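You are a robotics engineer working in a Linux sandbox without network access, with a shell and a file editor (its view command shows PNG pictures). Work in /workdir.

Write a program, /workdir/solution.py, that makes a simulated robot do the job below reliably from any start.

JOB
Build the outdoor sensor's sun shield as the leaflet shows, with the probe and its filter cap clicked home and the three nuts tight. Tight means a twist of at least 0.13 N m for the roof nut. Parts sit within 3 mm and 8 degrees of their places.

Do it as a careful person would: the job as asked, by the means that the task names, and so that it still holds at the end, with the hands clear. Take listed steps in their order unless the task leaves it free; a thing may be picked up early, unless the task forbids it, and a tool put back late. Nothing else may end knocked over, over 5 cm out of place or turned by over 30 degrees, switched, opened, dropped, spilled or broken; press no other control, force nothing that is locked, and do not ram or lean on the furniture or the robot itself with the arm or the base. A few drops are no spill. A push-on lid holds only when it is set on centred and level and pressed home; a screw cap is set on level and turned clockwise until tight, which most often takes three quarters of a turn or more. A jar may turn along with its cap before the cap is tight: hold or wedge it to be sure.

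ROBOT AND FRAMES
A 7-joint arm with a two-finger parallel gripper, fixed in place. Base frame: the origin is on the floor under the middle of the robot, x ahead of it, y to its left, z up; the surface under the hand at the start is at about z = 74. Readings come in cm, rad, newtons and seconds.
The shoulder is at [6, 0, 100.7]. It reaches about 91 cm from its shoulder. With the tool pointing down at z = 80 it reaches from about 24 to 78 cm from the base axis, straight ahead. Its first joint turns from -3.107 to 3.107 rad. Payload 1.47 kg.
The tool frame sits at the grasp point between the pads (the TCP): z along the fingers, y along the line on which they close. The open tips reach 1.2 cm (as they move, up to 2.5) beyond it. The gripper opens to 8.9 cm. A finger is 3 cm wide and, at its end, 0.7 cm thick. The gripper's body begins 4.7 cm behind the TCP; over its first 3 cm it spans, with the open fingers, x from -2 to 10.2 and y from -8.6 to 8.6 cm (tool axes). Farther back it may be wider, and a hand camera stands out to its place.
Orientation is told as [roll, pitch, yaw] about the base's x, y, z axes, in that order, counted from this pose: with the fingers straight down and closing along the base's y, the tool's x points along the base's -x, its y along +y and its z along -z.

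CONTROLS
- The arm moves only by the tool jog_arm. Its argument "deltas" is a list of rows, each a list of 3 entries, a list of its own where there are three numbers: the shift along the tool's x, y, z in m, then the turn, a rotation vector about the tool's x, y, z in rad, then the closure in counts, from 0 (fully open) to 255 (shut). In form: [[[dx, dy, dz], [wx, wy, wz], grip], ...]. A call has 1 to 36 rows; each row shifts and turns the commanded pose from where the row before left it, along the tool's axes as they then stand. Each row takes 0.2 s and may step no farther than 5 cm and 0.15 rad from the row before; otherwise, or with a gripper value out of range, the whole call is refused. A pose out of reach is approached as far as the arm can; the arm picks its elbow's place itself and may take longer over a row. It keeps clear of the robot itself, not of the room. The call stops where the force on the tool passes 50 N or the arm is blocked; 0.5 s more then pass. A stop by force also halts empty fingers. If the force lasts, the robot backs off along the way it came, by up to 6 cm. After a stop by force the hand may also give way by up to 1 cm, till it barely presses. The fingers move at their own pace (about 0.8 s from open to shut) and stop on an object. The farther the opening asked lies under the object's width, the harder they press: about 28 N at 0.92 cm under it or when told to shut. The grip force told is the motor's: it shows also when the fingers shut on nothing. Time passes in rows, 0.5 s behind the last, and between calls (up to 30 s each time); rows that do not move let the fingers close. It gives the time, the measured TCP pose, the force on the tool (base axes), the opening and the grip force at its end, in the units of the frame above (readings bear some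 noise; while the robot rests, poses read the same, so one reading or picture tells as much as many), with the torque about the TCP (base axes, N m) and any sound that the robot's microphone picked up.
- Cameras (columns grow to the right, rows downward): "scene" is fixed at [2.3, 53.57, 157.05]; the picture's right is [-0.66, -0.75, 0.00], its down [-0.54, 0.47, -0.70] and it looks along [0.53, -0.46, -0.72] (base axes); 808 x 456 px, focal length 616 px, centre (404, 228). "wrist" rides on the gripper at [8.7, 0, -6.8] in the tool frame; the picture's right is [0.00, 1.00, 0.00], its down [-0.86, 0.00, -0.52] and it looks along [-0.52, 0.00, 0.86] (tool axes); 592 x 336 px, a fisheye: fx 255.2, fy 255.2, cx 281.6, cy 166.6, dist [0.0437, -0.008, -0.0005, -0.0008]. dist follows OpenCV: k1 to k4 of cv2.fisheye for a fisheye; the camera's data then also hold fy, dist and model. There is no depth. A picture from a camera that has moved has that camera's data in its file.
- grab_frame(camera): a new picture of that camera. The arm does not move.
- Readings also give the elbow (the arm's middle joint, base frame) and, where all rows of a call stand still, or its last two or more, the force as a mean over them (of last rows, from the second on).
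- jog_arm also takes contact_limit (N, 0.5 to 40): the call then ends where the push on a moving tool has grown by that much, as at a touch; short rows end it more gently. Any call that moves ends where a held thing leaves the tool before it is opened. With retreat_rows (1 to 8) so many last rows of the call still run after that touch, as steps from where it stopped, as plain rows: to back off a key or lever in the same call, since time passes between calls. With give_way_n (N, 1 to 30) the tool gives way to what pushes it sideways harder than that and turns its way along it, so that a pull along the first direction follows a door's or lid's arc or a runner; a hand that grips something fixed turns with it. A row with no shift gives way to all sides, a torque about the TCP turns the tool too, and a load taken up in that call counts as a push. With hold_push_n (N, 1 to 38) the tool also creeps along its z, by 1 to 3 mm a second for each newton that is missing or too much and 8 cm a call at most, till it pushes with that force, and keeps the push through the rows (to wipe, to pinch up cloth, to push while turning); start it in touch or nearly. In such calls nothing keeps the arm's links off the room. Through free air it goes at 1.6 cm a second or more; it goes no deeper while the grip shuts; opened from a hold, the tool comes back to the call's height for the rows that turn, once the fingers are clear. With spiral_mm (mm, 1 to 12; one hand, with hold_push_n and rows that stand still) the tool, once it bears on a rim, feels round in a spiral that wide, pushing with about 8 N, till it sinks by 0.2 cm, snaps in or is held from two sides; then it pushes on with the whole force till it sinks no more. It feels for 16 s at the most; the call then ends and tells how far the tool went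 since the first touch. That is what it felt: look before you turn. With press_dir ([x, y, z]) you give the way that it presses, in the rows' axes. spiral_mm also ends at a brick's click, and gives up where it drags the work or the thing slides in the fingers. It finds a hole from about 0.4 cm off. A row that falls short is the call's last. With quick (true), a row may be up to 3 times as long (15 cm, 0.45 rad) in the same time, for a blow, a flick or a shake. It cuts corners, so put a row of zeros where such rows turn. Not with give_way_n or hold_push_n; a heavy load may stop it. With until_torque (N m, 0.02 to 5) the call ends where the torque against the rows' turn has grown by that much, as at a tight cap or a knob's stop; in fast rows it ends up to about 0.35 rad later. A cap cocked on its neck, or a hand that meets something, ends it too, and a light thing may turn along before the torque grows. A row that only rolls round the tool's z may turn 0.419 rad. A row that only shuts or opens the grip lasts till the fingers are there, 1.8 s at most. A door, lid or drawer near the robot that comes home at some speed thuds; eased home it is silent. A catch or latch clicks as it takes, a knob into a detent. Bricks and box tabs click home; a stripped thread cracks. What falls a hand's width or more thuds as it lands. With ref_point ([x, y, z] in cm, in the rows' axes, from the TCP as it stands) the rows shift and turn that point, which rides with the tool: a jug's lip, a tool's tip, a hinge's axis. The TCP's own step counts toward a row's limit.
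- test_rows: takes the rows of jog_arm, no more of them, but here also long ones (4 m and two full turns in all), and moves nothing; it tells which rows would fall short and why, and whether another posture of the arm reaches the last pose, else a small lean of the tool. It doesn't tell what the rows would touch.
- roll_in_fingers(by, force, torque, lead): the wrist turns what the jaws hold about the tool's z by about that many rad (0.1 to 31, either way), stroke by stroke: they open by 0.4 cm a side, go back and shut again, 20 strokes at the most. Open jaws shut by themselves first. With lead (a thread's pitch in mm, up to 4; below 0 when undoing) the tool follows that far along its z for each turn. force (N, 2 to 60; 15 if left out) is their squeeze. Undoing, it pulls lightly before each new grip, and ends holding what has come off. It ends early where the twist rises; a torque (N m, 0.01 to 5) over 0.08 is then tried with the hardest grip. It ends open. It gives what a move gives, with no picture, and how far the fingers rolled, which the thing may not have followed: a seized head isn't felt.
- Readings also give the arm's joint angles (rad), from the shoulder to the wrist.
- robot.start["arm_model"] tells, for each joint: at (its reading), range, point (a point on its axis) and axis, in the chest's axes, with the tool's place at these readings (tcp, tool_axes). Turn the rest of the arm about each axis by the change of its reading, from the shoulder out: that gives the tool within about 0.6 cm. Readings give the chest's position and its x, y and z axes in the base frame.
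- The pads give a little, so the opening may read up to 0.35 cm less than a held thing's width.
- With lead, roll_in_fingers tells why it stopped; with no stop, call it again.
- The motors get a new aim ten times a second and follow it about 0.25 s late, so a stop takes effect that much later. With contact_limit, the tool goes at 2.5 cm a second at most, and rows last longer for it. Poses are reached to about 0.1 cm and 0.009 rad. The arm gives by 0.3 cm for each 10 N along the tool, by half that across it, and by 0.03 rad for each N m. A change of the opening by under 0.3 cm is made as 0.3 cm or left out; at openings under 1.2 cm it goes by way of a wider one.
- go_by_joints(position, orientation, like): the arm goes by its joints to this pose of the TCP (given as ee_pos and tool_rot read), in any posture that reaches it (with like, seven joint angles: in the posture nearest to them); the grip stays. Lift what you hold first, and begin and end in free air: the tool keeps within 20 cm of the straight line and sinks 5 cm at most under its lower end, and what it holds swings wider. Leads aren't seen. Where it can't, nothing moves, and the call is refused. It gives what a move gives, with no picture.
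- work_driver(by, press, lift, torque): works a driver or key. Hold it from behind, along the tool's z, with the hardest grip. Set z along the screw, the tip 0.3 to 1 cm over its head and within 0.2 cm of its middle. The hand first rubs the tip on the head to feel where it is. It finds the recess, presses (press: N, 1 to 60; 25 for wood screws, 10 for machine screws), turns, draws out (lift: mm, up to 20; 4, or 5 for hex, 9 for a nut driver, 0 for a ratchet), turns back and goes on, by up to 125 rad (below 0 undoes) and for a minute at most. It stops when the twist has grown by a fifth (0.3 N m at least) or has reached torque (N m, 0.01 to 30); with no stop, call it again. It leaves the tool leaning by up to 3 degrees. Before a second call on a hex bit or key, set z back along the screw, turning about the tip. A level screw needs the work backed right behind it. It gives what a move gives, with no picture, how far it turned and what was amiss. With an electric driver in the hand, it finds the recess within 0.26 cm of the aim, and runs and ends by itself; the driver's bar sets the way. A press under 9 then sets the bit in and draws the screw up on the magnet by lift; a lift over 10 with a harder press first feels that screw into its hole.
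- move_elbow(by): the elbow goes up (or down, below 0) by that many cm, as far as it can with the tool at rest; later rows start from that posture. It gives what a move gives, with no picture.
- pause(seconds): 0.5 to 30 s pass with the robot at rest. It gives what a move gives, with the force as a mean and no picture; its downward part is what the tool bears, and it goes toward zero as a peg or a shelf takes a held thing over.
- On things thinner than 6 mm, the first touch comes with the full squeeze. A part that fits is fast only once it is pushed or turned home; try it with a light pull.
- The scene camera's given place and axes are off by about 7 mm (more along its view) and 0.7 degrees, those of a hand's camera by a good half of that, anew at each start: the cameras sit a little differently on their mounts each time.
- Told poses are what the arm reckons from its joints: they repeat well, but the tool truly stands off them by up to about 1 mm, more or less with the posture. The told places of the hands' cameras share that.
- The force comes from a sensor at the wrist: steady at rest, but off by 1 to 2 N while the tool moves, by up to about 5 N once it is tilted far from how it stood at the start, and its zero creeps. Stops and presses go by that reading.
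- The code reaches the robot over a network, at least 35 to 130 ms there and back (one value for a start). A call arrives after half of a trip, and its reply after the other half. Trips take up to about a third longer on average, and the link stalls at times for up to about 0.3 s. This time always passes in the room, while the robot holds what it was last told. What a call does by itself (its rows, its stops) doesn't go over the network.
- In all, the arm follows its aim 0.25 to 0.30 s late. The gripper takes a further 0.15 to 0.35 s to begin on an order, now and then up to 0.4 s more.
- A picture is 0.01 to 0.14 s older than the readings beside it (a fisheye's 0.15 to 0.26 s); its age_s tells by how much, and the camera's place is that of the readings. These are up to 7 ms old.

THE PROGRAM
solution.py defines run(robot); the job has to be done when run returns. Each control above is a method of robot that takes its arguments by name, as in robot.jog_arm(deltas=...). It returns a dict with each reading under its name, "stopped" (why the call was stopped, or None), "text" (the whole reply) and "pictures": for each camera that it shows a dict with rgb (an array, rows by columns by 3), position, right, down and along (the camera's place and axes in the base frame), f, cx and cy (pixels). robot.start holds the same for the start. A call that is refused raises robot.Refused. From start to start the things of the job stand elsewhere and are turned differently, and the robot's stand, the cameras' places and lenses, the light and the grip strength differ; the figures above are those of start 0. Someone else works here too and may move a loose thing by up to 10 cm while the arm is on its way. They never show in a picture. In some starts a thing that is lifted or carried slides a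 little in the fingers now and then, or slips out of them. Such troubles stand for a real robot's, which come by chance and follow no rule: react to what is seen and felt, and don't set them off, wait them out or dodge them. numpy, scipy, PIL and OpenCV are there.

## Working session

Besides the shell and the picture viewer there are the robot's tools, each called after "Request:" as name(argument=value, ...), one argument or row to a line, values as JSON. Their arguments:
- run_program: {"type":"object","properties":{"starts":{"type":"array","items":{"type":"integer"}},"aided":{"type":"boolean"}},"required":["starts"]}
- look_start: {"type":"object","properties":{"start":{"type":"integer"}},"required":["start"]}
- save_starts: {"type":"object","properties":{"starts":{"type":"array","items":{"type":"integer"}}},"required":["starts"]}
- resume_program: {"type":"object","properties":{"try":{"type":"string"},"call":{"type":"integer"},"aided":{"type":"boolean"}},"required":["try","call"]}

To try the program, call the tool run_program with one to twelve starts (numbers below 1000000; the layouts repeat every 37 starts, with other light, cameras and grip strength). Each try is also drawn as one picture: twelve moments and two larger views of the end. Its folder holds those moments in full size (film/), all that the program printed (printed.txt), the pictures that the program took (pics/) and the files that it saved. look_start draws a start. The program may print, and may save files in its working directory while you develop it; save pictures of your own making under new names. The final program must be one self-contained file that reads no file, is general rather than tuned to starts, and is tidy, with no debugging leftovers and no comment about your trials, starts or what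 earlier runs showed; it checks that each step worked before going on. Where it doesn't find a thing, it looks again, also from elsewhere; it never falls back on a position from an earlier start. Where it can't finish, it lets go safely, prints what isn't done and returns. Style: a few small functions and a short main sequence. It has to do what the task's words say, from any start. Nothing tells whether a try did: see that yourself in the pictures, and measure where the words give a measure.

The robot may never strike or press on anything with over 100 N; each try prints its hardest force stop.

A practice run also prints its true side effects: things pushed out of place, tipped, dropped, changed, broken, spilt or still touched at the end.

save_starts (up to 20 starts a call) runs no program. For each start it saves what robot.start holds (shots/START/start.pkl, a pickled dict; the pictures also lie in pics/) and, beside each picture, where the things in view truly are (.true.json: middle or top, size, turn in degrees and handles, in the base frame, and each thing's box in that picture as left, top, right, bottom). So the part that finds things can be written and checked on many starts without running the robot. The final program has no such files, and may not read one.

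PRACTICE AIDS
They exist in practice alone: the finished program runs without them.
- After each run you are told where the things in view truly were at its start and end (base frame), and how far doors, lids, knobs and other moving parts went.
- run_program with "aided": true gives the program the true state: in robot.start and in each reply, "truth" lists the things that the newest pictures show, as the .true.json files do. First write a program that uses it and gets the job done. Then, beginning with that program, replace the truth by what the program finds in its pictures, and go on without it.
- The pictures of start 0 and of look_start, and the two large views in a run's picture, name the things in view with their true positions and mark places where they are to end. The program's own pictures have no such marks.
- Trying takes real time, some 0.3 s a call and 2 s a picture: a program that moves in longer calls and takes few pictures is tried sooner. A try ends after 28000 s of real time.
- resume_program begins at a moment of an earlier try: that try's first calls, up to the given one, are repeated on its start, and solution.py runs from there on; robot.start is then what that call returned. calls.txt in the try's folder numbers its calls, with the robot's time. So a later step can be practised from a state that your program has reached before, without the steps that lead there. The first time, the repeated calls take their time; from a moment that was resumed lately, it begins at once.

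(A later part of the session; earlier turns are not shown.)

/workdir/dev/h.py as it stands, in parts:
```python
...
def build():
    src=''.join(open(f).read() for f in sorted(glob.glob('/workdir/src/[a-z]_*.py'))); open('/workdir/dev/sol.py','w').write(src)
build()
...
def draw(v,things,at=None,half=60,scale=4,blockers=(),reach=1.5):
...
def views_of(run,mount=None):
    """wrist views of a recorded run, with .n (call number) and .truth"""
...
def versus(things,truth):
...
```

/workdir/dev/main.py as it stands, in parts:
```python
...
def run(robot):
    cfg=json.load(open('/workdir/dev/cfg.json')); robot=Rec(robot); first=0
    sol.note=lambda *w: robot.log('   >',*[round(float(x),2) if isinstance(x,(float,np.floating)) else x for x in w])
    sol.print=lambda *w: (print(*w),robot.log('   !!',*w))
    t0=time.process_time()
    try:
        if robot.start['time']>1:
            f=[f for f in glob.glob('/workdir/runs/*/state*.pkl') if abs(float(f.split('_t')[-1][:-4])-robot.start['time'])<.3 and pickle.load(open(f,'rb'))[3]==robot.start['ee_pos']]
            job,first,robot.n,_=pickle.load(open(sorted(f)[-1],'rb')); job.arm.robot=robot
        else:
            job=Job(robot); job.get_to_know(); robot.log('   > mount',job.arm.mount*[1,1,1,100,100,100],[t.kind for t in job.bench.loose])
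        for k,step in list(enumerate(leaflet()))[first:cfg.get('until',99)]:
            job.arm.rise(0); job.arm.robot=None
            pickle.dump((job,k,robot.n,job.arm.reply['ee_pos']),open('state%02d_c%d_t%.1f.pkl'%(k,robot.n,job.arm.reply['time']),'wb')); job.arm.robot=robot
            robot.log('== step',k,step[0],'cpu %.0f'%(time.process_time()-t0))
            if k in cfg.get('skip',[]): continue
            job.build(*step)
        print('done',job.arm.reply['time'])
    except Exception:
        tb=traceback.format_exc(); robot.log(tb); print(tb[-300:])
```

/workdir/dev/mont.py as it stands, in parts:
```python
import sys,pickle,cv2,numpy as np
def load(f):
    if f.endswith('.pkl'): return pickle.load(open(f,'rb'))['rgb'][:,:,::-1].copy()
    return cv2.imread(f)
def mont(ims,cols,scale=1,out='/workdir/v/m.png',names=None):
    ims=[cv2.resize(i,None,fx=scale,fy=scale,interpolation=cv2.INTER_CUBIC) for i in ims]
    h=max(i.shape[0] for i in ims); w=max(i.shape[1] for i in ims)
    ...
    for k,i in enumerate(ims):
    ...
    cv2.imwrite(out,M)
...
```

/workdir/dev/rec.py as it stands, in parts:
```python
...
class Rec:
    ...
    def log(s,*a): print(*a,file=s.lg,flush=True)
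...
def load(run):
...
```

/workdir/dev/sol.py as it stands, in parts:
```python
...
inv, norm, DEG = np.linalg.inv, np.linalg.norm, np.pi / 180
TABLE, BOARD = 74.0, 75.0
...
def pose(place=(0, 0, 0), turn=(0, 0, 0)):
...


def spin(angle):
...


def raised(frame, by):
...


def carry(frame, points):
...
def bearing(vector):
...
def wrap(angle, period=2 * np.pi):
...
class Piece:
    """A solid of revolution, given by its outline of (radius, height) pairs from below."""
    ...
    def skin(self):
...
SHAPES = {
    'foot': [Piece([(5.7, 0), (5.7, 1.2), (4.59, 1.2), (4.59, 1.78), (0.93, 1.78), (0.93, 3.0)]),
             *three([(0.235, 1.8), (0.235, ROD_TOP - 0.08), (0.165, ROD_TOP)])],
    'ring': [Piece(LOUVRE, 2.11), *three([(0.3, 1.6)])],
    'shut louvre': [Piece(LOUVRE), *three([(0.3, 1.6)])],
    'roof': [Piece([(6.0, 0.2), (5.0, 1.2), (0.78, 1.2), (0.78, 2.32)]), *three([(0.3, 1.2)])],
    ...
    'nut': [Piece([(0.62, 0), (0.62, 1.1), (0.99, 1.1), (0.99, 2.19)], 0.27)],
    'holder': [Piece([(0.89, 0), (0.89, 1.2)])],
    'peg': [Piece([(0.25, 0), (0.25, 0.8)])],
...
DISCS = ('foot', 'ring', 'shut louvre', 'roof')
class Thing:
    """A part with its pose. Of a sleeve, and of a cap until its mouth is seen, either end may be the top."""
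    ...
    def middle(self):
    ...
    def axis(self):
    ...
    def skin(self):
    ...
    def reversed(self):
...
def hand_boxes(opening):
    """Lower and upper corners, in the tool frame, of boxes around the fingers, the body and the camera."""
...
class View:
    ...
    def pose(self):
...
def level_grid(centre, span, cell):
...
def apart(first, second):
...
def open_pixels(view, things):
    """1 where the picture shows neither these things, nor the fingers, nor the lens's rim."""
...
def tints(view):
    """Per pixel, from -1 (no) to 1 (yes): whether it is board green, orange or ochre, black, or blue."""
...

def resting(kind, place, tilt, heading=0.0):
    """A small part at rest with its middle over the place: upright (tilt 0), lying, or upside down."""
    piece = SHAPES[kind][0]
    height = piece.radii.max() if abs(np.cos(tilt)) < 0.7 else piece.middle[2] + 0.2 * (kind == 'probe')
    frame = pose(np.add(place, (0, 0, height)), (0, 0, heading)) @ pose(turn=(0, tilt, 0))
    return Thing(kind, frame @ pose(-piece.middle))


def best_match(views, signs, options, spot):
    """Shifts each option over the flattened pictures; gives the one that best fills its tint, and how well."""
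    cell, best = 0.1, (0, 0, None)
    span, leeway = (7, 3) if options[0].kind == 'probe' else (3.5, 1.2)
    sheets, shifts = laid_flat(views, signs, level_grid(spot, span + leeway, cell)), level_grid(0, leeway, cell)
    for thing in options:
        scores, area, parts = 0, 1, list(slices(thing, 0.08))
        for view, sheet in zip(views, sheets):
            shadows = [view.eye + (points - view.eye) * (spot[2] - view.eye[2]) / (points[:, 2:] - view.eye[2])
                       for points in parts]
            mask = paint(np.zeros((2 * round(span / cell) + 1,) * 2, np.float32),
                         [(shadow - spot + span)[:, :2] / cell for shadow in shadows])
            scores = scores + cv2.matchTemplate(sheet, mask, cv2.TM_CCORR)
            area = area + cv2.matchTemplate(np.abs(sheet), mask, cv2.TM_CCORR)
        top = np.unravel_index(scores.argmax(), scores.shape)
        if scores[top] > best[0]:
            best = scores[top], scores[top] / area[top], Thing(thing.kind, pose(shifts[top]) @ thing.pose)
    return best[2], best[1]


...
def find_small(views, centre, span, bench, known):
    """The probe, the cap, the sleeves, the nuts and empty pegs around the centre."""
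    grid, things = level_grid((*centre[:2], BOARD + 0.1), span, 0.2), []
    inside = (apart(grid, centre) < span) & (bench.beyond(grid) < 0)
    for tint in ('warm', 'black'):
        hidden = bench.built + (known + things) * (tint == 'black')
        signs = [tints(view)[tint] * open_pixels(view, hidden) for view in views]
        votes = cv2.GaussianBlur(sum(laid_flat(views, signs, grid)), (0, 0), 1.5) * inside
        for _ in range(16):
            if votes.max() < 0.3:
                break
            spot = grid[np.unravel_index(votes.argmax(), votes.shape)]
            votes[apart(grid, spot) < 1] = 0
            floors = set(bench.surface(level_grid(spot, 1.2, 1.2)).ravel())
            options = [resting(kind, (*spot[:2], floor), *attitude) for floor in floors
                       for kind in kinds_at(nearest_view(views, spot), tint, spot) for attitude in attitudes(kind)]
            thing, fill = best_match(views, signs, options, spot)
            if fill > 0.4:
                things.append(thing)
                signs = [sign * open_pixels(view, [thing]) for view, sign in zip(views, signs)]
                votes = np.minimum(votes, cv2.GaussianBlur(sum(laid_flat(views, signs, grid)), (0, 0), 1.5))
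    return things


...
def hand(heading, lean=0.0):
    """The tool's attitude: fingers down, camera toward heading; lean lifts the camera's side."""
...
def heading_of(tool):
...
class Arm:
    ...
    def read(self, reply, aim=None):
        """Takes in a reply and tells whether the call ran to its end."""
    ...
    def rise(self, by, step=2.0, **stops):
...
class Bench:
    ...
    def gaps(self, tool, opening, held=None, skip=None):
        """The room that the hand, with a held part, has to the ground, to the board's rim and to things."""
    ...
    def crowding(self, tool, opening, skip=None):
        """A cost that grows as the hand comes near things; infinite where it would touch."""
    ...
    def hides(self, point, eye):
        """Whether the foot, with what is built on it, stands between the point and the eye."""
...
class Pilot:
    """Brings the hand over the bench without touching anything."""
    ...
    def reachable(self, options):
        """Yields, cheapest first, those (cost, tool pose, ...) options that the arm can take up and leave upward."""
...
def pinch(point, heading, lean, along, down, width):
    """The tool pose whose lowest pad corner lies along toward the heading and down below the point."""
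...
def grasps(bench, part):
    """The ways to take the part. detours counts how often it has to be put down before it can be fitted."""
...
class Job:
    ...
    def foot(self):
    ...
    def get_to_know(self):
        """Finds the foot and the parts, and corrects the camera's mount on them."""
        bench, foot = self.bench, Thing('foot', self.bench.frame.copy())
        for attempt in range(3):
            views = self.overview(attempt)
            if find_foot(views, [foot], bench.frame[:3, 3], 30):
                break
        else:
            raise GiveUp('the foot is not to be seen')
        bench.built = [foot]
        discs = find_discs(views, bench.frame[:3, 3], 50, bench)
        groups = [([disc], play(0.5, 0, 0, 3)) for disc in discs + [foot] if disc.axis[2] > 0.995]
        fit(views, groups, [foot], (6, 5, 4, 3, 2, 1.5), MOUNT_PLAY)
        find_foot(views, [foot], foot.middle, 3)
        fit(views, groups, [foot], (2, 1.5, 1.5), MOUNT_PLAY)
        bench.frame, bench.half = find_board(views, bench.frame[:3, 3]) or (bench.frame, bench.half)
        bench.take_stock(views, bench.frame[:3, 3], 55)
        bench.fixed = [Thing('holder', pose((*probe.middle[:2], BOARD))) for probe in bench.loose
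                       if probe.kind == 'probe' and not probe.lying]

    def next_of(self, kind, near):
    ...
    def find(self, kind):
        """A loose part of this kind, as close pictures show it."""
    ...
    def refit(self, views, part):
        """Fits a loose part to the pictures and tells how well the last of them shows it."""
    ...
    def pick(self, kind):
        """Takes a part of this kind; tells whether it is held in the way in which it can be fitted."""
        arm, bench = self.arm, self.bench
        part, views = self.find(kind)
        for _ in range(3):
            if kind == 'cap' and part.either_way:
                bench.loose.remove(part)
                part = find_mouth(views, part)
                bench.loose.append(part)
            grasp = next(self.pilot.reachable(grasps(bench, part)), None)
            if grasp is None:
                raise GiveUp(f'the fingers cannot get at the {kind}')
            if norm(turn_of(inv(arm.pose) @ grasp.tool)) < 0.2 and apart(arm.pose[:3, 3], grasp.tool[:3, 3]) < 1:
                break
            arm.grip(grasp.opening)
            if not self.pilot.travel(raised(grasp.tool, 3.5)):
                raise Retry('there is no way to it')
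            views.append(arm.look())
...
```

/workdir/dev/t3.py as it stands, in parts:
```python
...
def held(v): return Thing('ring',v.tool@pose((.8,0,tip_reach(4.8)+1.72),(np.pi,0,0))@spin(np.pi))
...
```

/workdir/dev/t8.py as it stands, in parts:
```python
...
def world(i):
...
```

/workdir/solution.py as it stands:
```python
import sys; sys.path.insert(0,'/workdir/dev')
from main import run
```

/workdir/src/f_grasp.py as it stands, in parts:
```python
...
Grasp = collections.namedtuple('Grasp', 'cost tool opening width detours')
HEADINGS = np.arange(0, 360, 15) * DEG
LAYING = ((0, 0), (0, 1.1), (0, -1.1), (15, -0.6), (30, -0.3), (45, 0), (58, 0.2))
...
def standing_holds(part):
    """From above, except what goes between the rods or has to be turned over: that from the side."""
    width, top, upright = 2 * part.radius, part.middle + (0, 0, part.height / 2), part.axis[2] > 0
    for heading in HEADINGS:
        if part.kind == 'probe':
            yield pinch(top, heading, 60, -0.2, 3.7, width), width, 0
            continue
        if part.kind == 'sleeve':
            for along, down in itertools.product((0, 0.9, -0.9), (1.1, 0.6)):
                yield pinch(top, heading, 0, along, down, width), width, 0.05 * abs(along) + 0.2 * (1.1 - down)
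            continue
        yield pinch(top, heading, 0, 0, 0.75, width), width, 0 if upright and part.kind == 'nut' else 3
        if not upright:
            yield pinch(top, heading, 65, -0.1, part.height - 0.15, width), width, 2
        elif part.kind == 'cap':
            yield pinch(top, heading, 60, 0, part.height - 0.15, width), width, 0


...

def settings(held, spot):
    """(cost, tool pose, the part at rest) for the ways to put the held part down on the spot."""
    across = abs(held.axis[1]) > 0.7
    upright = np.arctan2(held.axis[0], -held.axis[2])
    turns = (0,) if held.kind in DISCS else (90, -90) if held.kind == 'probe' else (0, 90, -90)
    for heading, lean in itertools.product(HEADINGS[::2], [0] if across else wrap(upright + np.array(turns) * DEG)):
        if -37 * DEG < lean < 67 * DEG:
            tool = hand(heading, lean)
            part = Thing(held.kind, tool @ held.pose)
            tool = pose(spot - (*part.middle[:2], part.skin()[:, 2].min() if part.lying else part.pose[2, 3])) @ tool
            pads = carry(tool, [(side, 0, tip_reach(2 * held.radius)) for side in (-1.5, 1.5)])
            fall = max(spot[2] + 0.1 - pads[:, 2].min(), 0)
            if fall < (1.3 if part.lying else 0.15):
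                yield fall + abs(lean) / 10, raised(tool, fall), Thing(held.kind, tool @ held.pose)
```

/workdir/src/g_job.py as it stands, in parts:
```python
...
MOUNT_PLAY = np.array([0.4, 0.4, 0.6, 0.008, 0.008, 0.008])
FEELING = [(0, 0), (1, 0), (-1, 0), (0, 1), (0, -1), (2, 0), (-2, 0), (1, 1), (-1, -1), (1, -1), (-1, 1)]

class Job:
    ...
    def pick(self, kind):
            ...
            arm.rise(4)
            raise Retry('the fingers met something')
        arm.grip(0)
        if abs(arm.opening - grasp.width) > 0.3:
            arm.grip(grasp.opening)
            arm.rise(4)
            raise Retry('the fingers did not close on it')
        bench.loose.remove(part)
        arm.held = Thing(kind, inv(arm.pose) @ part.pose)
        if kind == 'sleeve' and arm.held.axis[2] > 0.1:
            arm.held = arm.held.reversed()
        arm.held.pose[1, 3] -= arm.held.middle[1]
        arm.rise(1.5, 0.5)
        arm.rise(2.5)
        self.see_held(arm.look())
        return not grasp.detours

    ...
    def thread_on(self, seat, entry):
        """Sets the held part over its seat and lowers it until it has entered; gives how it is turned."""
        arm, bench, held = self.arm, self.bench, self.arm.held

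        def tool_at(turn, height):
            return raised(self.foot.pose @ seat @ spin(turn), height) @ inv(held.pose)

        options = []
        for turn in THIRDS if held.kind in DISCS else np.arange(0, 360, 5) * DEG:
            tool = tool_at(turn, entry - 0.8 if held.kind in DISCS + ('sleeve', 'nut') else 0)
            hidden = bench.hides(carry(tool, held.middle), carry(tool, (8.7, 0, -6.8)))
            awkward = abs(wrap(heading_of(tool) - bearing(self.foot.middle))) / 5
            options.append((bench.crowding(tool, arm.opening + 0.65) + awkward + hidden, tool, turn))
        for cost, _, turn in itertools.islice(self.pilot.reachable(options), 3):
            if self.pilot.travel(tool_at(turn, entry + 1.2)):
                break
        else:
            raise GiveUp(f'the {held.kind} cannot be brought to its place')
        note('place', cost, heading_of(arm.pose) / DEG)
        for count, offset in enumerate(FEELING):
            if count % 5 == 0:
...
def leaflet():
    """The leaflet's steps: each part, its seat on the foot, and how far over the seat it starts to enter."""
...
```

Request:
run_program(
  starts=[1,3,4,15,17,27],
  aided=true,
)

```text
start 1: the program ran to its end; ended at 112 s after 55 calls; force stops 0; side effects: none; picture: runs/011_start1/film.png
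truly, at the start (base frame, cm): shield foot middle [55.7, -4.1, 82.9], turned -90.0 degrees; louvre ring middle [52.6, 15.9, 76.2], turned -76.0 degrees; louvre ring middle [52.6, 29.6, 76.2], turned -122.0 degrees; louvre ring middle [66.1, 15.9, 76.2], turned -49.0 degrees; louvre ring middle [52.7, -24.1, 76.2], turned -99.0 degrees; louvre ring middle [52.7, -37.8, 76.2], turned -63.0 degrees; louvre ring middle [66.1, 29.6, 76.2], turned -138.0 degrees; shut louvre middle [66.2, -37.8, 76.2], turned -70.0 degrees; roof sleeve middle [49.1, 5.9, 75.9], turned -90.0 degrees; roof sleeve middle [54.1, 5.9, 75.9], turned -90.0 degrees; roof sleeve middle [59.1, 5.9, 75.9], turned -90.0 degrees; shield roof middle [66.2, -24.1, 76.2], turned -107.0 degrees; sensor probe middle [65.7, -14.1, 78.3], turned -90.0 degrees; filter cap middle [68.0, -2.8, 75.8], turned -5.0 degrees; roof nut middle [49.2, -14.1, 76.1], turned -90.0 degrees; roof nut middle [54.2, -14.1, 76.1], turned -90.0 degrees
truly, at the end (base frame, cm): shield foot middle [55.7, -4.1, 82.9], turned -90.0 degrees; louvre ring middle [52.6, 15.9, 76.2], turned -76.0 degrees; louvre ring middle [52.6, 29.6, 76.2], turned -122.0 degrees; louvre ring middle [66.1, 15.9, 76.2], turned -49.0 degrees; louvre ring middle [52.7, -24.1, 76.2], turned -99.0 degrees; louvre ring middle [52.7, -37.8, 76.2], turned -63.0 degrees; louvre ring middle [66.1, 29.6, 76.2], turned -138.0 degrees; shut louvre middle [66.2, -37.8, 76.2], turned -70.0 degrees; roof sleeve middle [49.1, 5.9, 75.9], turned -90.0 degrees; roof sleeve middle [54.1, 5.9, 75.9], turned -90.0 degrees; roof sleeve middle [59.1, 5.9, 75.9], turned -90.0 degrees; shield roof middle [66.2, -24.1, 76.2], turned -107.0 degrees; sensor probe middle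 [65.7, -14.1, 78.3], turned -90.0 degrees; filter cap middle [68.0, -2.8, 75.8], turned -5.0 degrees; roof nut middle [49.2, -14.1, 76.1], turned -90.0 degrees; roof nut middle [54.2, -14.1, 76.1], turned -90.0 degrees
in build
    if self.pick(kind):
       ~~~~~~~~~^^^^^^
  File "/workdir/dev/sol.py", line 957, in pick
    part, views = self.find(kind)
                  ~~~~~~~~~^^^^^^
  File "/workdir/dev/sol.py", line 945, in find
    raise GiveUp(f'no {kind} is to be seen')
sol.GiveUp: no probe is to be seen

start 3: the program ran to its end; ended at 111 s after 55 calls; force stops 0; side effects: none; picture: runs/011_start3/film.png
truly, at the start (base frame, cm): shield foot middle [57.0, -5.0, 82.9], turned -90.0 degrees; louvre ring middle [54.0, 15.0, 76.2], turned -76.0 degrees; louvre ring middle [54.0, 28.7, 76.2], turned -122.0 degrees; louvre ring middle [67.5, 15.0, 76.2], turned -49.0 degrees; louvre ring middle [54.0, -25.0, 76.2], turned -99.0 degrees; louvre ring middle [54.0, -38.7, 76.2], turned -63.0 degrees; louvre ring middle [67.5, 28.7, 76.2], turned -138.0 degrees; shut louvre middle [67.5, -38.7, 76.2], turned -70.0 degrees; roof sleeve middle [45.2, 3.5, 74.6], turned 115.0 degrees; roof sleeve middle [55.5, 5.0, 75.9], turned -90.0 degrees; roof sleeve middle [60.5, 5.0, 75.9], turned -90.0 degrees; shield roof middle [67.5, -25.0, 76.2], turned -107.0 degrees; sensor probe middle [67.0, -15.0, 78.3], turned -90.0 degrees; filter cap middle [73.8, 2.3, 75.8], turned 164.0 degrees; roof nut middle [46.1, -15.1, 75.1], turned -114.0 degrees; roof nut middle [55.5, -15.0, 76.1], turned -90.0 degrees
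truly, at the end (base frame, cm): shield foot middle [57.0, -5.0, 82.9], turned -90.0 degrees; louvre ring middle [54.0, 15.0, 76.2], turned -76.0 degrees; louvre ring middle [54.0, 28.7, 76.2], turned -122.0 degrees; louvre ring middle [67.5, 15.0, 76.2], turned -49.0 degrees; louvre ring middle [54.0, -25.0, 76.2], turned -99.0 degrees; louvre ring middle [54.0, -38.7, 76.2], turned -63.0 degrees; louvre ring middle [67.5, 28.7, 76.2], turned -138.0 degrees; shut louvre middle [67.5, -38.7, 76.2], turned -70.0 degrees; roof sleeve middle [45.2, 3.5, 74.6], turned 115.0 degrees; roof sleeve middle [55.5, 5.0, 75.9], turned -90.0 degrees; roof sleeve middle [60.5, 5.0, 75.9], turned -90.0 degrees; shield roof middle [67.5, -25.0, 76.2], turned -107.0 degrees; sensor probe middle [67.0, -15.0, 78.3], turned -90.0 degrees; filter cap middle [73.8, 2.3, 75.8], turned 164.0 degrees; roof nut middle [46.1, -15.1, 75.1], turned -114.0 degrees; roof nut middle [55.5, -15.0, 76.1], turned -90.0 degrees
in build
    if self.pick(kind):
       ~~~~~~~~~^^^^^^
  File "/workdir/dev/sol.py", line 957, in pick
    part, views = self.find(kind)
                  ~~~~~~~~~^^^^^^
  File "/workdir/dev/sol.py", line 945, in find
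    raise GiveUp(f'no {kind} is to be seen')
sol.GiveUp: no probe is to be seen

start 4: the program ran to its end; ended at 112 s after 55 calls; force stops 0; side effects: none; picture: runs/011_start4/film.png
truly, at the start (base frame, cm): shield foot middle [57.0, -10.0, 82.9], turned -90.0 degrees; louvre ring middle [54.0, 10.0, 76.2], turned -76.0 degrees; louvre ring middle [54.0, 23.7, 76.2], turned -122.0 degrees; louvre ring middle [67.5, 10.0, 76.2], turned -49.0 degrees; louvre ring middle [54.0, -30.0, 76.2], turned -99.0 degrees; louvre ring middle [54.0, -43.7, 76.2], turned -63.0 degrees; louvre ring middle [67.5, 23.7, 76.2], turned -138.0 degrees; shut louvre middle [67.5, -43.7, 76.2], turned -70.0 degrees; roof sleeve middle [50.5, 0.0, 75.9], turned -90.0 degrees; roof sleeve middle [48.2, -15.5, 75.9], turned 67.0 degrees; roof sleeve middle [60.5, 0.0, 75.9], turned -90.0 degrees; shield roof middle [67.5, -30.0, 76.2], turned -107.0 degrees; sensor probe middle [67.0, -20.0, 78.3], turned -90.0 degrees; filter cap middle [71.6, -10.6, 75.8], turned 71.0 degrees; roof nut middle [46.2, -5.6, 75.1], turned -102.0 degrees; roof nut middle [55.5, -20.0, 76.1], turned -90.0 degrees
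truly, at the end (base frame, cm): shield foot middle [57.0, -10.0, 82.9], turned -90.0 degrees; louvre ring middle [54.0, 10.0, 76.2], turned -76.0 degrees; louvre ring middle [54.0, 23.7, 76.2], turned -122.0 degrees; louvre ring middle [67.5, 10.0, 76.2], turned -49.0 degrees; louvre ring middle [54.0, -30.0, 76.2], turned -99.0 degrees; louvre ring middle [54.0, -43.7, 76.2], turned -63.0 degrees; louvre ring middle [67.5, 23.7, 76.2], turned -138.0 degrees; shut louvre middle [67.5, -43.7, 76.2], turned -70.0 degrees; roof sleeve middle [50.5, 0.0, 75.9], turned -90.0 degrees; roof sleeve middle [48.2, -15.5, 75.9], turned 67.0 degrees; roof sleeve middle [60.5, 0.0, 75.9], turned -90.0 degrees; shield roof middle [67.5, -30.0, 76.2], turned -107.0 degrees; sensor probe middle [67.0, -20.0, 78.3], turned -90.0 degrees; filter cap middle [71.6, -10.6, 75.8], turned 71.0 degrees; roof nut middle [46.2, -5.6, 75.1], turned -102.0 degrees; roof nut middle [55.5, -20.0, 76.1], turned -90.0 degrees
in build
    if self.pick(kind):
       ~~~~~~~~~^^^^^^
  File "/workdir/dev/sol.py", line 957, in pick
    part, views = self.find(kind)
                  ~~~~~~~~~^^^^^^
  File "/workdir/dev/sol.py", line 945, in find
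    raise GiveUp(f'no {kind} is to be seen')
sol.GiveUp: no probe is to be seen

start 15: the program ran to its end; ended at 116 s after 55 calls; force stops 0; side effects: none; picture: runs/011_start15/film.png
truly, at the start (base frame, cm): shield foot middle [57.0, -10.0, 82.9], turned -90.0 degrees; louvre ring middle [54.0, 10.0, 76.2], turned -76.0 degrees; louvre ring middle [54.0, 23.7, 76.2], turned -122.0 degrees; louvre ring middle [67.5, 10.0, 76.2], turned -49.0 degrees; louvre ring middle [54.0, -30.0, 76.2], turned -99.0 degrees; louvre ring middle [54.0, -43.7, 76.2], turned -63.0 degrees; louvre ring middle [75.7, 28.2, 76.2], turned 73.0 degrees; shut louvre middle [67.5, -43.7, 76.2], turned -70.0 degrees; roof sleeve middle [46.4, -11.1, 74.9], turned 155.0 degrees; roof sleeve middle [55.5, 0.0, 75.9], turned -90.0 degrees; roof sleeve middle [60.5, 0.0, 75.9], turned -90.0 degrees; shield roof middle [67.5, -30.0, 76.2], turned -107.0 degrees; sensor probe middle [67.0, -20.0, 78.3], turned -90.0 degrees; filter cap middle [76.0, -14.2, 75.8], turned -82.0 degrees; roof nut middle [44.6, -13.8, 75.0], turned 179.0 degrees; roof nut middle [46.1, -6.6, 75.1], turned 91.0 degrees
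truly, at the end (base frame, cm): shield foot middle [57.0, -10.0, 82.9], turned -90.0 degrees; louvre ring middle [54.0, 10.0, 76.2], turned -76.0 degrees; louvre ring middle [54.0, 23.7, 76.2], turned -122.0 degrees; louvre ring middle [67.5, 10.0, 76.2], turned -49.0 degrees; louvre ring middle [54.0, -30.0, 76.2], turned -99.0 degrees; louvre ring middle [54.0, -43.7, 76.2], turned -63.0 degrees; louvre ring middle [75.7, 28.2, 76.2], turned 73.0 degrees; shut louvre middle [67.5, -43.7, 76.2], turned -70.0 degrees; roof sleeve middle [46.4, -11.1, 74.9], turned 155.0 degrees; roof sleeve middle [55.5, 0.0, 75.9], turned -90.0 degrees; roof sleeve middle [60.5, 0.0, 75.9], turned -90.0 degrees; shield roof middle [67.5, -30.0, 76.2], turned -107.0 degrees; sensor probe middle [67.0, -20.0, 78.3], turned -90.0 degrees; filter cap middle [76.0, -14.2, 75.8], turned -82.0 degrees; roof nut middle [44.6, -13.8, 75.0], turned 179.0 degrees; roof nut middle [46.1, -6.6, 75.1], turned 91.0 degrees
in build
    if self.pick(kind):
       ~~~~~~~~~^^^^^^
  File "/workdir/dev/sol.py", line 957, in pick
    part, views = self.find(kind)
                  ~~~~~~~~~^^^^^^
  File "/workdir/dev/sol.py", line 945, in find
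    raise GiveUp(f'no {kind} is to be seen')
sol.GiveUp: no probe is to be seen

start 17: the program ran to its end; ended at 116 s after 55 calls; force stops 0; side effects: none; picture: runs/011_start17/film.png
truly, at the start (base frame, cm): shield foot middle [57.0, -15.0, 82.9], turned -90.0 degrees; louvre ring middle [54.0, 5.0, 76.2], turned -76.0 degrees; louvre ring middle [54.0, 18.7, 76.2], turned -122.0 degrees; louvre ring middle [67.5, 5.0, 76.2], turned -49.0 degrees; louvre ring middle [54.0, -35.0, 76.2], turned -99.0 degrees; louvre ring middle [54.0, -48.7, 76.2], turned -63.0 degrees; louvre ring middle [67.5, 18.7, 76.2], turned -138.0 degrees; shut louvre middle [74.9, -50.6, 76.2], turned 97.0 degrees; roof sleeve middle [46.1, -6.1, 74.6], turned 88.0 degrees; roof sleeve middle [55.5, -5.0, 75.9], turned -90.0 degrees; roof sleeve middle [46.0, -18.6, 74.9], turned -46.0 degrees; shield roof middle [67.5, -35.0, 76.2], turned -107.0 degrees; sensor probe middle [67.0, -25.0, 78.3], turned -90.0 degrees; filter cap middle [71.9, -17.6, 75.8], turned -112.0 degrees; roof nut middle [46.2, -11.6, 75.1], turned -4.0 degrees; roof nut middle [55.5, -25.0, 76.1], turned -90.0 degrees
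truly, at the end (base frame, cm): shield foot middle [57.0, -15.0, 82.9], turned -90.0 degrees; louvre ring middle [54.0, 5.0, 76.2], turned -76.0 degrees; louvre ring middle [54.0, 18.7, 76.2], turned -122.0 degrees; louvre ring middle [67.5, 5.0, 76.2], turned -49.0 degrees; louvre ring middle [54.0, -35.0, 76.2], turned -99.0 degrees; louvre ring middle [54.0, -48.7, 76.2], turned -63.0 degrees; louvre ring middle [67.5, 18.7, 76.2], turned -138.0 degrees; shut louvre middle [74.9, -50.6, 76.2], turned 97.0 degrees; roof sleeve middle [46.1, -6.1, 74.6], turned 88.0 degrees; roof sleeve middle [55.5, -5.0, 75.9], turned -90.0 degrees; roof sleeve middle [46.0, -18.6, 74.9], turned -46.0 degrees; shield roof middle [67.5, -35.0, 76.2], turned -107.0 degrees; sensor probe middle [67.0, -25.0, 78.3], turned -90.0 degrees; filter cap middle [71.9, -17.6, 75.8], turned -112.0 degrees; roof nut middle [46.2, -11.6, 75.1], turned -4.0 degrees; roof nut middle [55.5, -25.0, 76.1], turned -90.0 degrees
in build
    if self.pick(kind):
       ~~~~~~~~~^^^^^^
  File "/workdir/dev/sol.py", line 957, in pick
    part, views = self.find(kind)
                  ~~~~~~~~~^^^^^^
  File "/workdir/dev/sol.py", line 945, in find
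    raise GiveUp(f'no {kind} is to be seen')
sol.GiveUp: no probe is to be seen

start 27: the program ran to its end; ended at 106 s after 55 calls; force stops 0; side effects: none; picture: runs/011_start27/film.png
truly, at the start (base frame, cm): shield foot middle [62.0, -15.0, 82.9], turned -90.0 degrees; louvre ring middle [59.0, 5.0, 76.2], turned -76.0 degrees; louvre ring middle [59.0, 18.7, 76.2], turned -122.0 degrees; louvre ring middle [72.5, 5.0, 76.2], turned -49.0 degrees; louvre ring middle [59.0, -35.0, 76.2], turned -99.0 degrees; louvre ring middle [59.0, -48.7, 76.2], turned -63.0 degrees; louvre ring middle [81.9, 21.3, 76.2], turned -57.0 degrees; shut louvre middle [72.5, -48.7, 76.2], turned -70.0 degrees; roof sleeve middle [55.5, -5.0, 75.9], turned -90.0 degrees; roof sleeve middle [60.5, -5.0, 75.9], turned -90.0 degrees; roof sleeve middle [65.5, -5.0, 75.9], turned -90.0 degrees; shield roof middle [72.5, -35.0, 76.2], turned -107.0 degrees; sensor probe middle [72.0, -25.0, 78.3], turned -90.0 degrees; filter cap middle [74.8, -12.4, 75.8], turned 173.0 degrees; roof nut middle [47.0, -20.6, 75.1], turned 17.0 degrees; roof nut middle [51.1, -11.1, 75.1], turned -180.0 degrees
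truly, at the end (base frame, cm): shield foot middle [62.0, -15.0, 82.9], turned -90.0 degrees; louvre ring middle [59.0, 5.0, 76.2], turned -76.0 degrees; louvre ring middle [59.0, 18.7, 76.2], turned -122.0 degrees; louvre ring middle [72.5, 5.0, 76.2], turned -49.0 degrees; louvre ring middle [59.0, -35.0, 76.2], turned -99.0 degrees; louvre ring middle [59.0, -48.7, 76.2], turned -63.0 degrees; louvre ring middle [81.9, 21.3, 76.2], turned -57.0 degrees; shut louvre middle [72.5, -48.7, 76.2], turned -70.0 degrees; roof sleeve middle [55.5, -5.0, 75.9], turned -90.0 degrees; roof sleeve middle [60.5, -5.0, 75.9], turned -90.0 degrees; roof sleeve middle [65.5, -5.0, 75.9], turned -90.0 degrees; shield roof middle [72.5, -35.0, 76.2], turned -107.0 degrees; sensor probe middle [72.0, -25.0, 78.3], turned -90.0 degrees; filter cap middle [74.8, -12.4, 75.8], turned 173.0 degrees; roof nut middle [47.0, -20.6, 75.1], turned 17.0 degrees; roof nut middle [51.1, -11.1, 75.1], turned -180.0 degrees
in build
    if self.pick(kind):
       ~~~~~~~~~^^^^^^
  File "/workdir/dev/sol.py", line 957, in pick
    part, views = self.find(kind)
                  ~~~~~~~~~^^^^^^
  File "/workdir/dev/sol.py", line 945, in find
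    raise GiveUp(f'no {kind} is to be seen')
sol.GiveUp: no probe is to be seen
```

```bash
cd /workdir; grep -v "^#" runs/011_start1/log.txt | head -5 | cut -c1-300; sed -n 12,24p runs/011_start1/log.txt | cut -c1-150
cat >> dev/h.py <<'E'
class Replay:
    """feeds recorded replies back in order"""
    class Refused(Exception): pass
    def __init__(s,run,at=0): s.R=load(run); s.start=s.R[0][2]; s.n=at
    def __getattr__(s,name):
        def call(**k):
            s.n+=1; nm,_,o=s.R[s.n]; assert nm==name,(s.n,nm,name)
            if isinstance(o,str): raise s.Refused(o)
            return o
        return call
def state(run,k):
    return pickle.load(open(glob.glob('/workdir/runs/%s/state%02d_*'%(run,k))[0],'rb'))
E
cat > dev/t7.py <<'E'
from h import *
job=state('011_start1',0)[0]; b=job.bench
V,S,truth=views_of('011_start1',job.arm.mount); W=V[6:8]; p=job.next_of('probe',b.frame[:3,3]); print(versus(b.things,truth))
for fx in (b.fixed,[]):
    print(versus(find_small(W,p.middle,11,b,fx+[t for t in b.loose if t.kind in DISCS]),truth))
mont([draw(v,[p]+b.fixed,p.middle,60,3) for v in W]+[np.uint8(np.dstack([(tints(v)['black']*open_pixels(v,b.fixed)+1)*127]*3)) for v in W],2)
E
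python3 dev/t7.py
```

```text
   > mount [ 0.29 -0.22  0.57  0.55  0.59 -0.16] ['roof', 'ring', 'ring', 'ring', 'ring', 'ring', 'ring', 'shut louvre', 'cap', 'sleeve', 'sleeve', 'sleeve', 'nut', 'probe', 'nut', 'nut']
== step 0 probe cpu 11
Traceback (most recent call last):
  File "/workdir/dev/main.py", line 24, in run
    job.build(*step)
#11 jog run<<module> t29 [66.58, -18.02, 103.62] F [-0.2, 0.0, -0.2] w 8.89  
== step 0 probe cpu 11
#12 go_ travel<view_of<find<pick t31 [63.78, -13.56, 89.22] F [-0.1, 0.0, 0.1] w 8.89  
#13 pic view_of<find<pick<build
#14 go_ travel<view_of<find<pick t34 [66.89, -12.53, 89.22] F [-0.2, 0.0, 0.0] w 8.89  
#15 pic view_of<find<pick<build
#16 go_ travel<view_of<overview<find t38 [67.33, -3.82, 105.52] F [-0.1, 0.0, -0.3] w 8.89  
#17 pic view_of<overview<find<pick
#18 go_ travel<view_of<overview<find t39 [66.61, 12.25, 103.64] F [0.0, 0.1, -0.2] w 8.89  
#19 pic view_of<overview<find<pick
#20 go_ travel<view_of<overview<find t43 [60.67, 6.86, 98.03] F [0.1, 0.2, 0.0] w 8.89  
#21 pic view_of<overview<find<pick
#22 go_ travel<view_of<overview<find t48 [60.7, -14.53, 98.05] F [-0.2, -0.1, -0.1] w 8.89  
ro[-1  1  0]+0 ri[-1  3  0]+0 ri[-1  1  0]-0 ri[-1  4  0]+0 ri[-2  4  0]+0 ri[-1  5  0]+0 ri[-1  1  0]-0 sh[-1  1  0]-0 ca[-1  2  0] T90/90 sl[-1  2  0] sl[-1  2  0] sl[-1  2  0] nu[-2  2  0] pr[-1  2  0] nu[-2  2  0] nut?[ 59.1 -13.9  76.1] holder?[ 65.6 -13.9  75.6] fo[-1  2  0]+0
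nut?[ 59.  -14.   76.1]
nut?[ 59.  -14.   76.1] pr[-3  1  0]
```

```bash
cd /workdir; python3 - <<'E'
p='src/a_geom.py'; s=open(p).read()
s=s.replace("'holder': [Piece([(0.89, 0), (0.89, 1.2)])]","'holder': [Piece([(0.89, -0.2), (0.89, 1.0)])]")
open(p,'w').write(s)
p='src/c_find.py'; s=open(p).read()
a=s.index('def resting'); b=s.index('def best_match')
s=s[:a]+'''def resting(kind, place, tilt, heading=0.0):
    """A small part at rest with its middle over the place: upright (tilt 0), lying, or upside down."""
    part = Thing(kind, pose(place, (0, 0, heading)) @ pose(turn=(0, tilt, 0)) @ pose(-SHAPES[kind][0].middle))
    part.pose = raised(part.pose, part.radius if part.lying else part.height / 2)
    if kind == 'probe' and not part.lying:
        part.pose, part.pieces = raised(part.pose, 0.2), part.pieces + SHAPES['holder']
    return part


'''+s[b:]
s=s.replace("            best = scores[top], scores[top] / area[top], Thing(thing.kind, pose(shifts[top]) @ thing.pose)","            best, thing.pose = (scores[top], scores[top] / area[top], thing), pose(shifts[top]) @ thing.pose")
s=s.replace("level_grid((*centre[:2], BOARD + 0.1), span, 0.2), []","level_grid((*centre[:2], BOARD + 0.3), span, 0.2), []")
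open(p,'w').write(s)
p='src/g_job.py'; s=open(p).read()
s=s.replace('''        bench.fixed = [Thing('holder', pose((*probe.middle[:2], BOARD))) for probe in bench.loose
                       if probe.kind == 'probe' and not probe.lying]
''','')
s=s.replace('''        bench.loose.remove(part)
        arm.held = Thing''','''        bench.loose.remove(part)
        if kind in ('probe', 'sleeve') and not part.lying:
            bench.fixed.append(Thing('holder' if kind == 'probe' else 'peg', part.pose))
        arm.held = Thing''')
open(p,'w').write(s)
E
cat > dev/t7.py <<'E'
from h import *
import sol
for s in map(int,sys.argv[1:]):
    run='011_start%d'%s; r=Replay(run); job=Job(r); job.get_to_know(); truth=views_of(run)[2]
    print(s,len(job.bench.loose),versus([t for t in job.bench.things if t.kind not in('ring',)],truth))
    job.arm.rise(0); p,V=job.find('probe'); print('   ',len(job.bench.loose),versus([t for t in job.bench.loose if apart(t.middle,p.middle)<12],truth),job.refit(V,p))
    g=next(job.pilot.reachable(grasps(job.bench,p))); print('   ',g.cost,heading_of(g.tool)/DEG,g.opening)
    a=job.arm; a.held=Thing('probe',inv(g.tool)@p.pose); b=job.bench; b.loose.remove(p)
    print('   ',[(int(t),np.round(b.gaps(job.foot.pose@pose((0,0,2))@spin(t*DEG)@inv(a.held.pose),2.05),2).tolist()) for t in range(0,360,5) if b.crowding(job.foot.pose@pose((0,0,2))@spin(t*DEG)@inv(a.held.pose),2.05)<99])
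E
(python3 dev/t7.py 1 3 4 > v/a.txt 2>&1 &  python3 dev/t7.py 15 17 27 > v/b.txt 2>&1; wait); cat v/a.txt v/b.txt
```

```text
Traceback (most recent call last):
  File "/workdir/dev/t7.py", line 1, in <module>
    from h import *
  File "/workdir/dev/h.py", line 8, in <module>
    np.set_printoptions(suppress=True,linewidth=170,precision=3)
    ^^
NameError: name 'np' is not defined
15 16 ro[-1  0  0]+0 sh[-1  0  0]+0 ca[-1  0  0] T90/90 sl[-2 -1  0] sl[-1  0  0] sl[-1  0  0] nu[0 0 0] nut?[ 60.5 -20.   76.1] pr[-1 -1  0] nu[ 0 -1  0] T90/90 fo[ 0 -1  0]-0
    16 ro[-1  0  0]+0 ca[-2 -1  0] T90/90 nut?[ 60.5 -20.   76.1] pr[-1  0  0] 0.4292723
    0.49420517652756996 14.999999999999995 2.98
    []
17 16 ro[1 0 0]+0 sh[2 0 0]+4 ca[2 0 0] T90/89 sl[ 0 -1  0] sl[0 0 0] sl[-2 -1  0] T90/90 nu[1 0 0] nut?[ 60.6 -25.   76.1] nu[1 0 0] pr[ 2 -1  0] fo[1 0 0]+0
    16 ro[1 1 0]+0 ca[1 0 0] T90/89 nut?[ 60.5 -25.   76.1] pr[1 1 0] nu[1 0 0] 0.4081444
    0.48871019724495623 14.999999999999995 2.98
    []
27 16 ro[0 1 0]+0 sh[0 1 0]+0 ca[0 1 0] T90/89 sl[0 2 0] sl[0 1 0] sl[0 2 0] nu[0 1 0] nu[0 1 0] T180/180 nut?[ 65.5 -24.8  76.1] pr[0 1 0] fo[0 1 0]-0
    16 ro[1 1 0]+0 nut?[ 65.5 -24.8  76.1] pr[0 2 0] 0.387333
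    0.4903807084324493 14.999999999999995 2.98
    []
```

```bash
cd /workdir; python3 - <<'E'
p='dev/h.py'; s=open(p).read()
s=s.replace("open('/workdir/dev/sol.py','w').write(src)","t='/workdir/dev/sol%d.tmp'%os.getpid(); open(t,'w').write(src); os.replace(t,'/workdir/dev/sol.py')")
open(p,'w').write(s)
E
cat > dev/t9.py <<'E'
from h import *
from t8 import world
arm,b=world(1); F=b.built[0]; b.loose=[]; P=Pilot(arm,b)
for lean in (50,60,65,70):
  for along in (0.3,0,-.2,-.5,-.8):
    out=[]
    for op in (1.4,2.05):
        tool=pinch(F.pose[:3,3]+(0,0,8.2),0,lean,along,3.7,1.4); L=carry(inv(tool),F.skin())[:,None]; B=hand_boxes(op)
        out.append(norm(np.maximum(np.maximum(B[:,0]-L,L-B[:,1]),0),axis=-1).min(0)[[0,2,4,6,7,8]].round(2))
    print(lean,along,*out,bool(list(P.reachable([(0,tool)]))))
E
python3 dev/t9.py; grep -n -i "knuck\|finger" dev/base.py dev/geo*.py | head
```

```text
50 0.3 [0.99 0.59 0.   0.73 2.3  0.24] [0.98 0.27 0.   0.73 2.3  0.24] True
50 0 [1.17 0.59 0.   1.02 2.59 0.24] [0.85 0.27 0.   1.02 2.59 0.24] True
50 -0.2 [1.12 0.59 0.   1.21 2.79 0.24] [0.81 0.27 0.   1.21 2.79 0.24] True
50 -0.5 [1.09 0.59 0.   1.5  3.09 0.24] [0.77 0.27 0.   1.5  3.09 0.24] True
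50 -0.8 [1.09 0.59 0.   1.8  3.39 0.24] [0.77 0.27 0.   1.8  3.39 0.24] True
60 0.3 [1.2  0.59 0.   2.01 4.07 0.24] [0.9  0.27 0.   2.01 4.07 0.24] True
60 0 [1.13 0.59 0.   2.31 4.37 0.29] [0.82 0.27 0.   2.31 4.37 0.29] True
60 -0.2 [1.1  0.59 0.15 2.51 4.57 0.41] [0.78 0.27 0.15 2.51 4.57 0.41] True
60 -0.5 [1.09 0.59 0.38 2.81 4.87 0.58] [0.77 0.27 0.38 2.81 4.87 0.58] True
60 -0.8 [1.09 0.59 0.63 3.11 5.17 0.8 ] [0.77 0.27 0.63 3.11 5.17 0.8 ] True
65 0.3 [1.2  0.59 0.   2.61 4.89 0.65] [0.89 0.27 0.   2.61 4.89 0.65] True
65 0 [1.13 0.59 0.26 2.91 5.19 0.89] [0.82 0.27 0.25 2.91 5.19 0.89] True
65 -0.2 [1.1  0.59 0.44 3.11 5.39 1.06] [0.77 0.27 0.44 3.11 5.39 1.06] True
65 -0.5 [1.09 0.59 0.72 3.41 5.69 1.32] [0.77 0.27 0.72 3.41 5.69 1.32] True
65 -0.8 [1.09 0.59 1.01 3.71 5.99 1.58] [0.77 0.27 1.01 3.71 5.99 1.58] True
70 0.3 [1.19 0.59 0.3  3.19 5.66 1.42] [0.89 0.27 0.29 3.19 5.66 1.42] True
70 0 [1.12 0.59 0.6  3.49 5.96 1.7 ] [0.81 0.27 0.59 3.49 5.96 1.7 ] True
70 -0.2 [1.09 0.59 0.8  3.69 6.16 1.88] [0.77 0.27 0.79 3.69 6.16 1.88] True
70 -0.5 [1.09 0.59 1.1  3.99 6.46 2.16] [0.77 0.27 1.09 3.99 6.46 2.16] True
70 -0.8 [1.09 0.59 1.4  4.29 6.76 2.44] [0.77 0.27 1.39 4.29 6.76 2.44] True
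```

```bash
cd /workdir; python3 - <<'E'
p='src/f_grasp.py'; s=open(p).read()
s=s.replace("pinch(top, heading, 60, -0.2, 3.7, width)","pinch(top, heading, 60, -0.55, 4.1, width)").replace("pinch(top, heading, 60, 0, part.height - 0.15, width)","pinch(top, heading, 60, -0.55, part.height - 0.15, width)")
s=s.replace('''def settings(held, spot):
    """(cost, tool pose, the part at rest) for the ways to put the held part down on the spot."""
    across = abs(held.axis[1]) > 0.7
    upright = np.arctan2(held.axis[0], -held.axis[2])
''','''def upright_lean(held):
    """The lean of the hand at which the held part stands upright."""
    return np.arctan2(held.axis[0], -held.axis[2])


def as_gripped(part, tool):
    """The part in the tool frame, once the pads have centred and squared it."""
    held = Thing(part.kind, inv(tool) @ part.pose)
    if part.either_way and held.axis[2] > 0:
        held = held.reversed()
    if part.kind not in DISCS and abs(held.axis[1]) < 0.7:
        held.pose = pose(held.middle) @ inv(hand(0, upright_lean(held))) @ pose(-held.pieces[0].middle)
    held.pose[1, 3] -= held.middle[1]
    return held


def settings(held, spot):
    """(cost, tool pose, the part at rest) for the ways to put the held part down on the spot."""
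    across, upright = abs(held.axis[1]) > 0.7, upright_lean(held)
''')
open(p,'w').write(s)
p='src/g_job.py'; s=open(p).read()
a=s.index("        arm.held = Thing(kind, inv(arm.pose) @ part.pose)"); b=s.index("        arm.rise(1.5, 0.5)")
s=s[:a]+"        arm.held = as_gripped(part, arm.pose)\n"+s[b:]
s=s.replace("arm.opening + 0.65","arm.opening + RELEASE").replace("np.arange(0, 360, 5) * DEG","HEADINGS").replace("FEELING = [","RELEASE = 0.55\nFEELING = [")
open(p,'w').write(s)
E
cat > dev/t9.py <<'E'
from h import *
from t8 import world
for i in (1,16,27,14,25):
    arm,b=world(i); F=b.built[0]; b.loose=[]; P=Pilot(arm,b); out=[]
    for k,(kind,seat,entry) in enumerate(leaflet()):
      for lying in ([0,1] if kind in('cap','sleeve','probe') else [0]):
        part=resting(kind,F.pose[:3,3]+(5,20,0),lying*np.pi/2,2.) if kind not in DISCS else Thing(kind,pose(F.pose[:3,3]+(0,20,0)))
        g=min(grasps(b,part),key=lambda g:g.cost); held=as_gripped(part,g.tool); assert not g.detours
        opts=[]
        for turn in THIRDS if kind in DISCS else HEADINGS:
            tool=raised(F.pose@seat@spin(turn),entry-.8 if kind not in('probe','cap') else 0)@inv(held.pose)
            opts.append((b.crowding(tool,g.width+.55)+abs(wrap(heading_of(tool)-bearing(F.middle)))/5+b.hides(carry(tool,held.middle),carry(tool,(8.7,0,-6.8))),tool,turn))
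        o=list(P.reachable(opts)); 
        h=next((h for h in np.arange(0,entry,.1) if b.crowding(raised(F.pose@seat@spin(o[0][2]),h)@inv(held.pose),g.width+.55)<np.inf),-1) if o else -1
        out.append('%s%s:%d,%.1f,%.0f,h%.1f'%(kind[:2],'L'*lying,len(o),o[0][0],heading_of(o[0][1])/DEG,h) if o else 'NONE '+kind)
      b.built.append(Thing(kind,F.pose@seat))
    print(i,*out)
E
python3 dev/t9.py
```

```text
1 pr:3,1.9,0,h0.0 prL:3,1.9,0,h0.0 ca:5,1.6,-60,h0.0 caL:3,2.8,0,h0.0 ri:2,0.7,-60,h5.6 ri:2,0.7,-60,h4.0 ri:2,0.7,-60,h2.4 ri:2,0.7,-60,h0.8 ri:2,0.7,-60,h0.0 ri:2,0.7,-60,h0.0 sh:2,0.7,-60,h0.0 sl:22,1.0,0,h0.4 slL:4,1.8,-30,h1.8 sl:23,1.0,0,h0.4 slL:10,1.0,-15,h1.4 sl:22,1.0,0,h0.4 slL:10,1.0,15,h1.4 ro:2,0.8,-60,h0.0 nu:22,0.5,0,h0.0 nu:23,0.7,-60,h0.0 nu:22,0.7,60,h0.0
16 pr:2,1.9,-45,h0.0 prL:2,1.9,-45,h0.0 ca:4,1.6,255,h0.0 caL:2,2.8,-45,h0.0 ri:2,0.7,255,h5.6 ri:2,0.7,255,h4.0 ri:2,0.7,255,h2.4 ri:2,0.7,255,h0.8 ri:2,0.7,255,h0.0 ri:2,0.7,255,h0.0 sh:2,0.7,255,h0.0 sl:22,1.0,-45,h0.4 slL:2,1.8,-75,h1.8 sl:22,1.0,-45,h0.4 slL:10,1.0,-60,h1.4 sl:23,1.0,-45,h0.4 slL:8,1.0,-30,h1.4 ro:2,0.8,255,h0.0 nu:22,0.5,-45,h0.0 nu:22,0.7,255,h0.0 nu:23,0.7,15,h0.0
27 pr:2,1.9,0,h0.0 prL:2,1.9,0,h0.0 ca:4,1.6,-60,h0.0 caL:2,2.8,0,h0.0 ri:3,0.6,-60,h5.6 ri:3,0.6,-60,h4.0 ri:3,0.6,-60,h2.4 ri:3,0.6,-60,h0.8 ri:3,0.6,-60,h0.0 ri:3,0.6,-60,h0.0 sh:3,0.6,-60,h0.0 sl:23,0.9,-15,h0.4 slL:2,1.8,-30,h1.8 sl:23,1.0,-15,h0.4 slL:10,1.0,-15,h1.4 sl:23,1.0,-15,h0.4 slL:8,1.0,15,h1.4 ro:3,0.8,-60,h0.0 nu:23,0.5,0,h0.0 nu:23,0.6,-60,h0.0 nu:23,0.7,60,h0.0
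14 pr:3,1.9,0,h0.0 prL:3,1.9,0,h0.0 ca:5,1.6,60,h0.0 caL:3,2.8,0,h0.0 ri:2,0.7,60,h5.6 ri:2,0.7,60,h4.0 ri:2,0.7,60,h2.4 ri:2,0.7,60,h0.8 ri:2,0.7,60,h0.0 ri:2,0.7,60,h0.0 sh:2,0.7,60,h0.0 sl:22,1.0,15,h0.4 slL:3,1.8,30,h1.8 sl:23,1.0,15,h0.4 slL:9,1.0,-15,h1.4 sl:22,1.0,15,h0.4 slL:10,1.0,15,h1.4 ro:2,0.8,60,h0.0 nu:22,0.5,0,h0.0 nu:23,0.7,-60,h0.0 nu:22,0.7,60,h0.0
25 pr:2,1.9,0,h0.0 prL:2,1.9,0,h0.0 ca:4,1.6,-60,h0.0 caL:2,2.8,0,h0.0 ri:3,0.6,-60,h5.6 ri:3,0.6,-60,h4.0 ri:3,0.6,-60,h2.4 ri:3,0.6,-60,h0.8 ri:3,0.6,-60,h0.0 ri:3,0.6,-60,h0.0 sh:3,0.6,-60,h0.0 sl:22,1.0,-15,h0.4 slL:3,1.8,-30,h1.8 sl:22,1.0,-15,h0.4 slL:10,1.0,-15,h1.4 sl:22,1.0,-15,h0.4 slL:8,1.1,15,h1.4 ro:3,0.8,-60,h0.0 nu:22,0.5,0,h0.0 nu:22,0.6,-60,h0.0 nu:22,0.8,60,h0.0
```

```bash
cd /workdir; sed -i "s/for turn in THIRDS if held.kind in DISCS else HEADINGS:/for turn in HEADINGS if held.kind in ('sleeve', 'nut') else THIRDS:/" src/g_job.py; sed -i "s/print(tb\[-300:\])/print(tb.splitlines()[-1])/" dev/main.py; python3 -c "import sys;sys.path.insert(0,'dev');import h"
```

```text
(no output)
```

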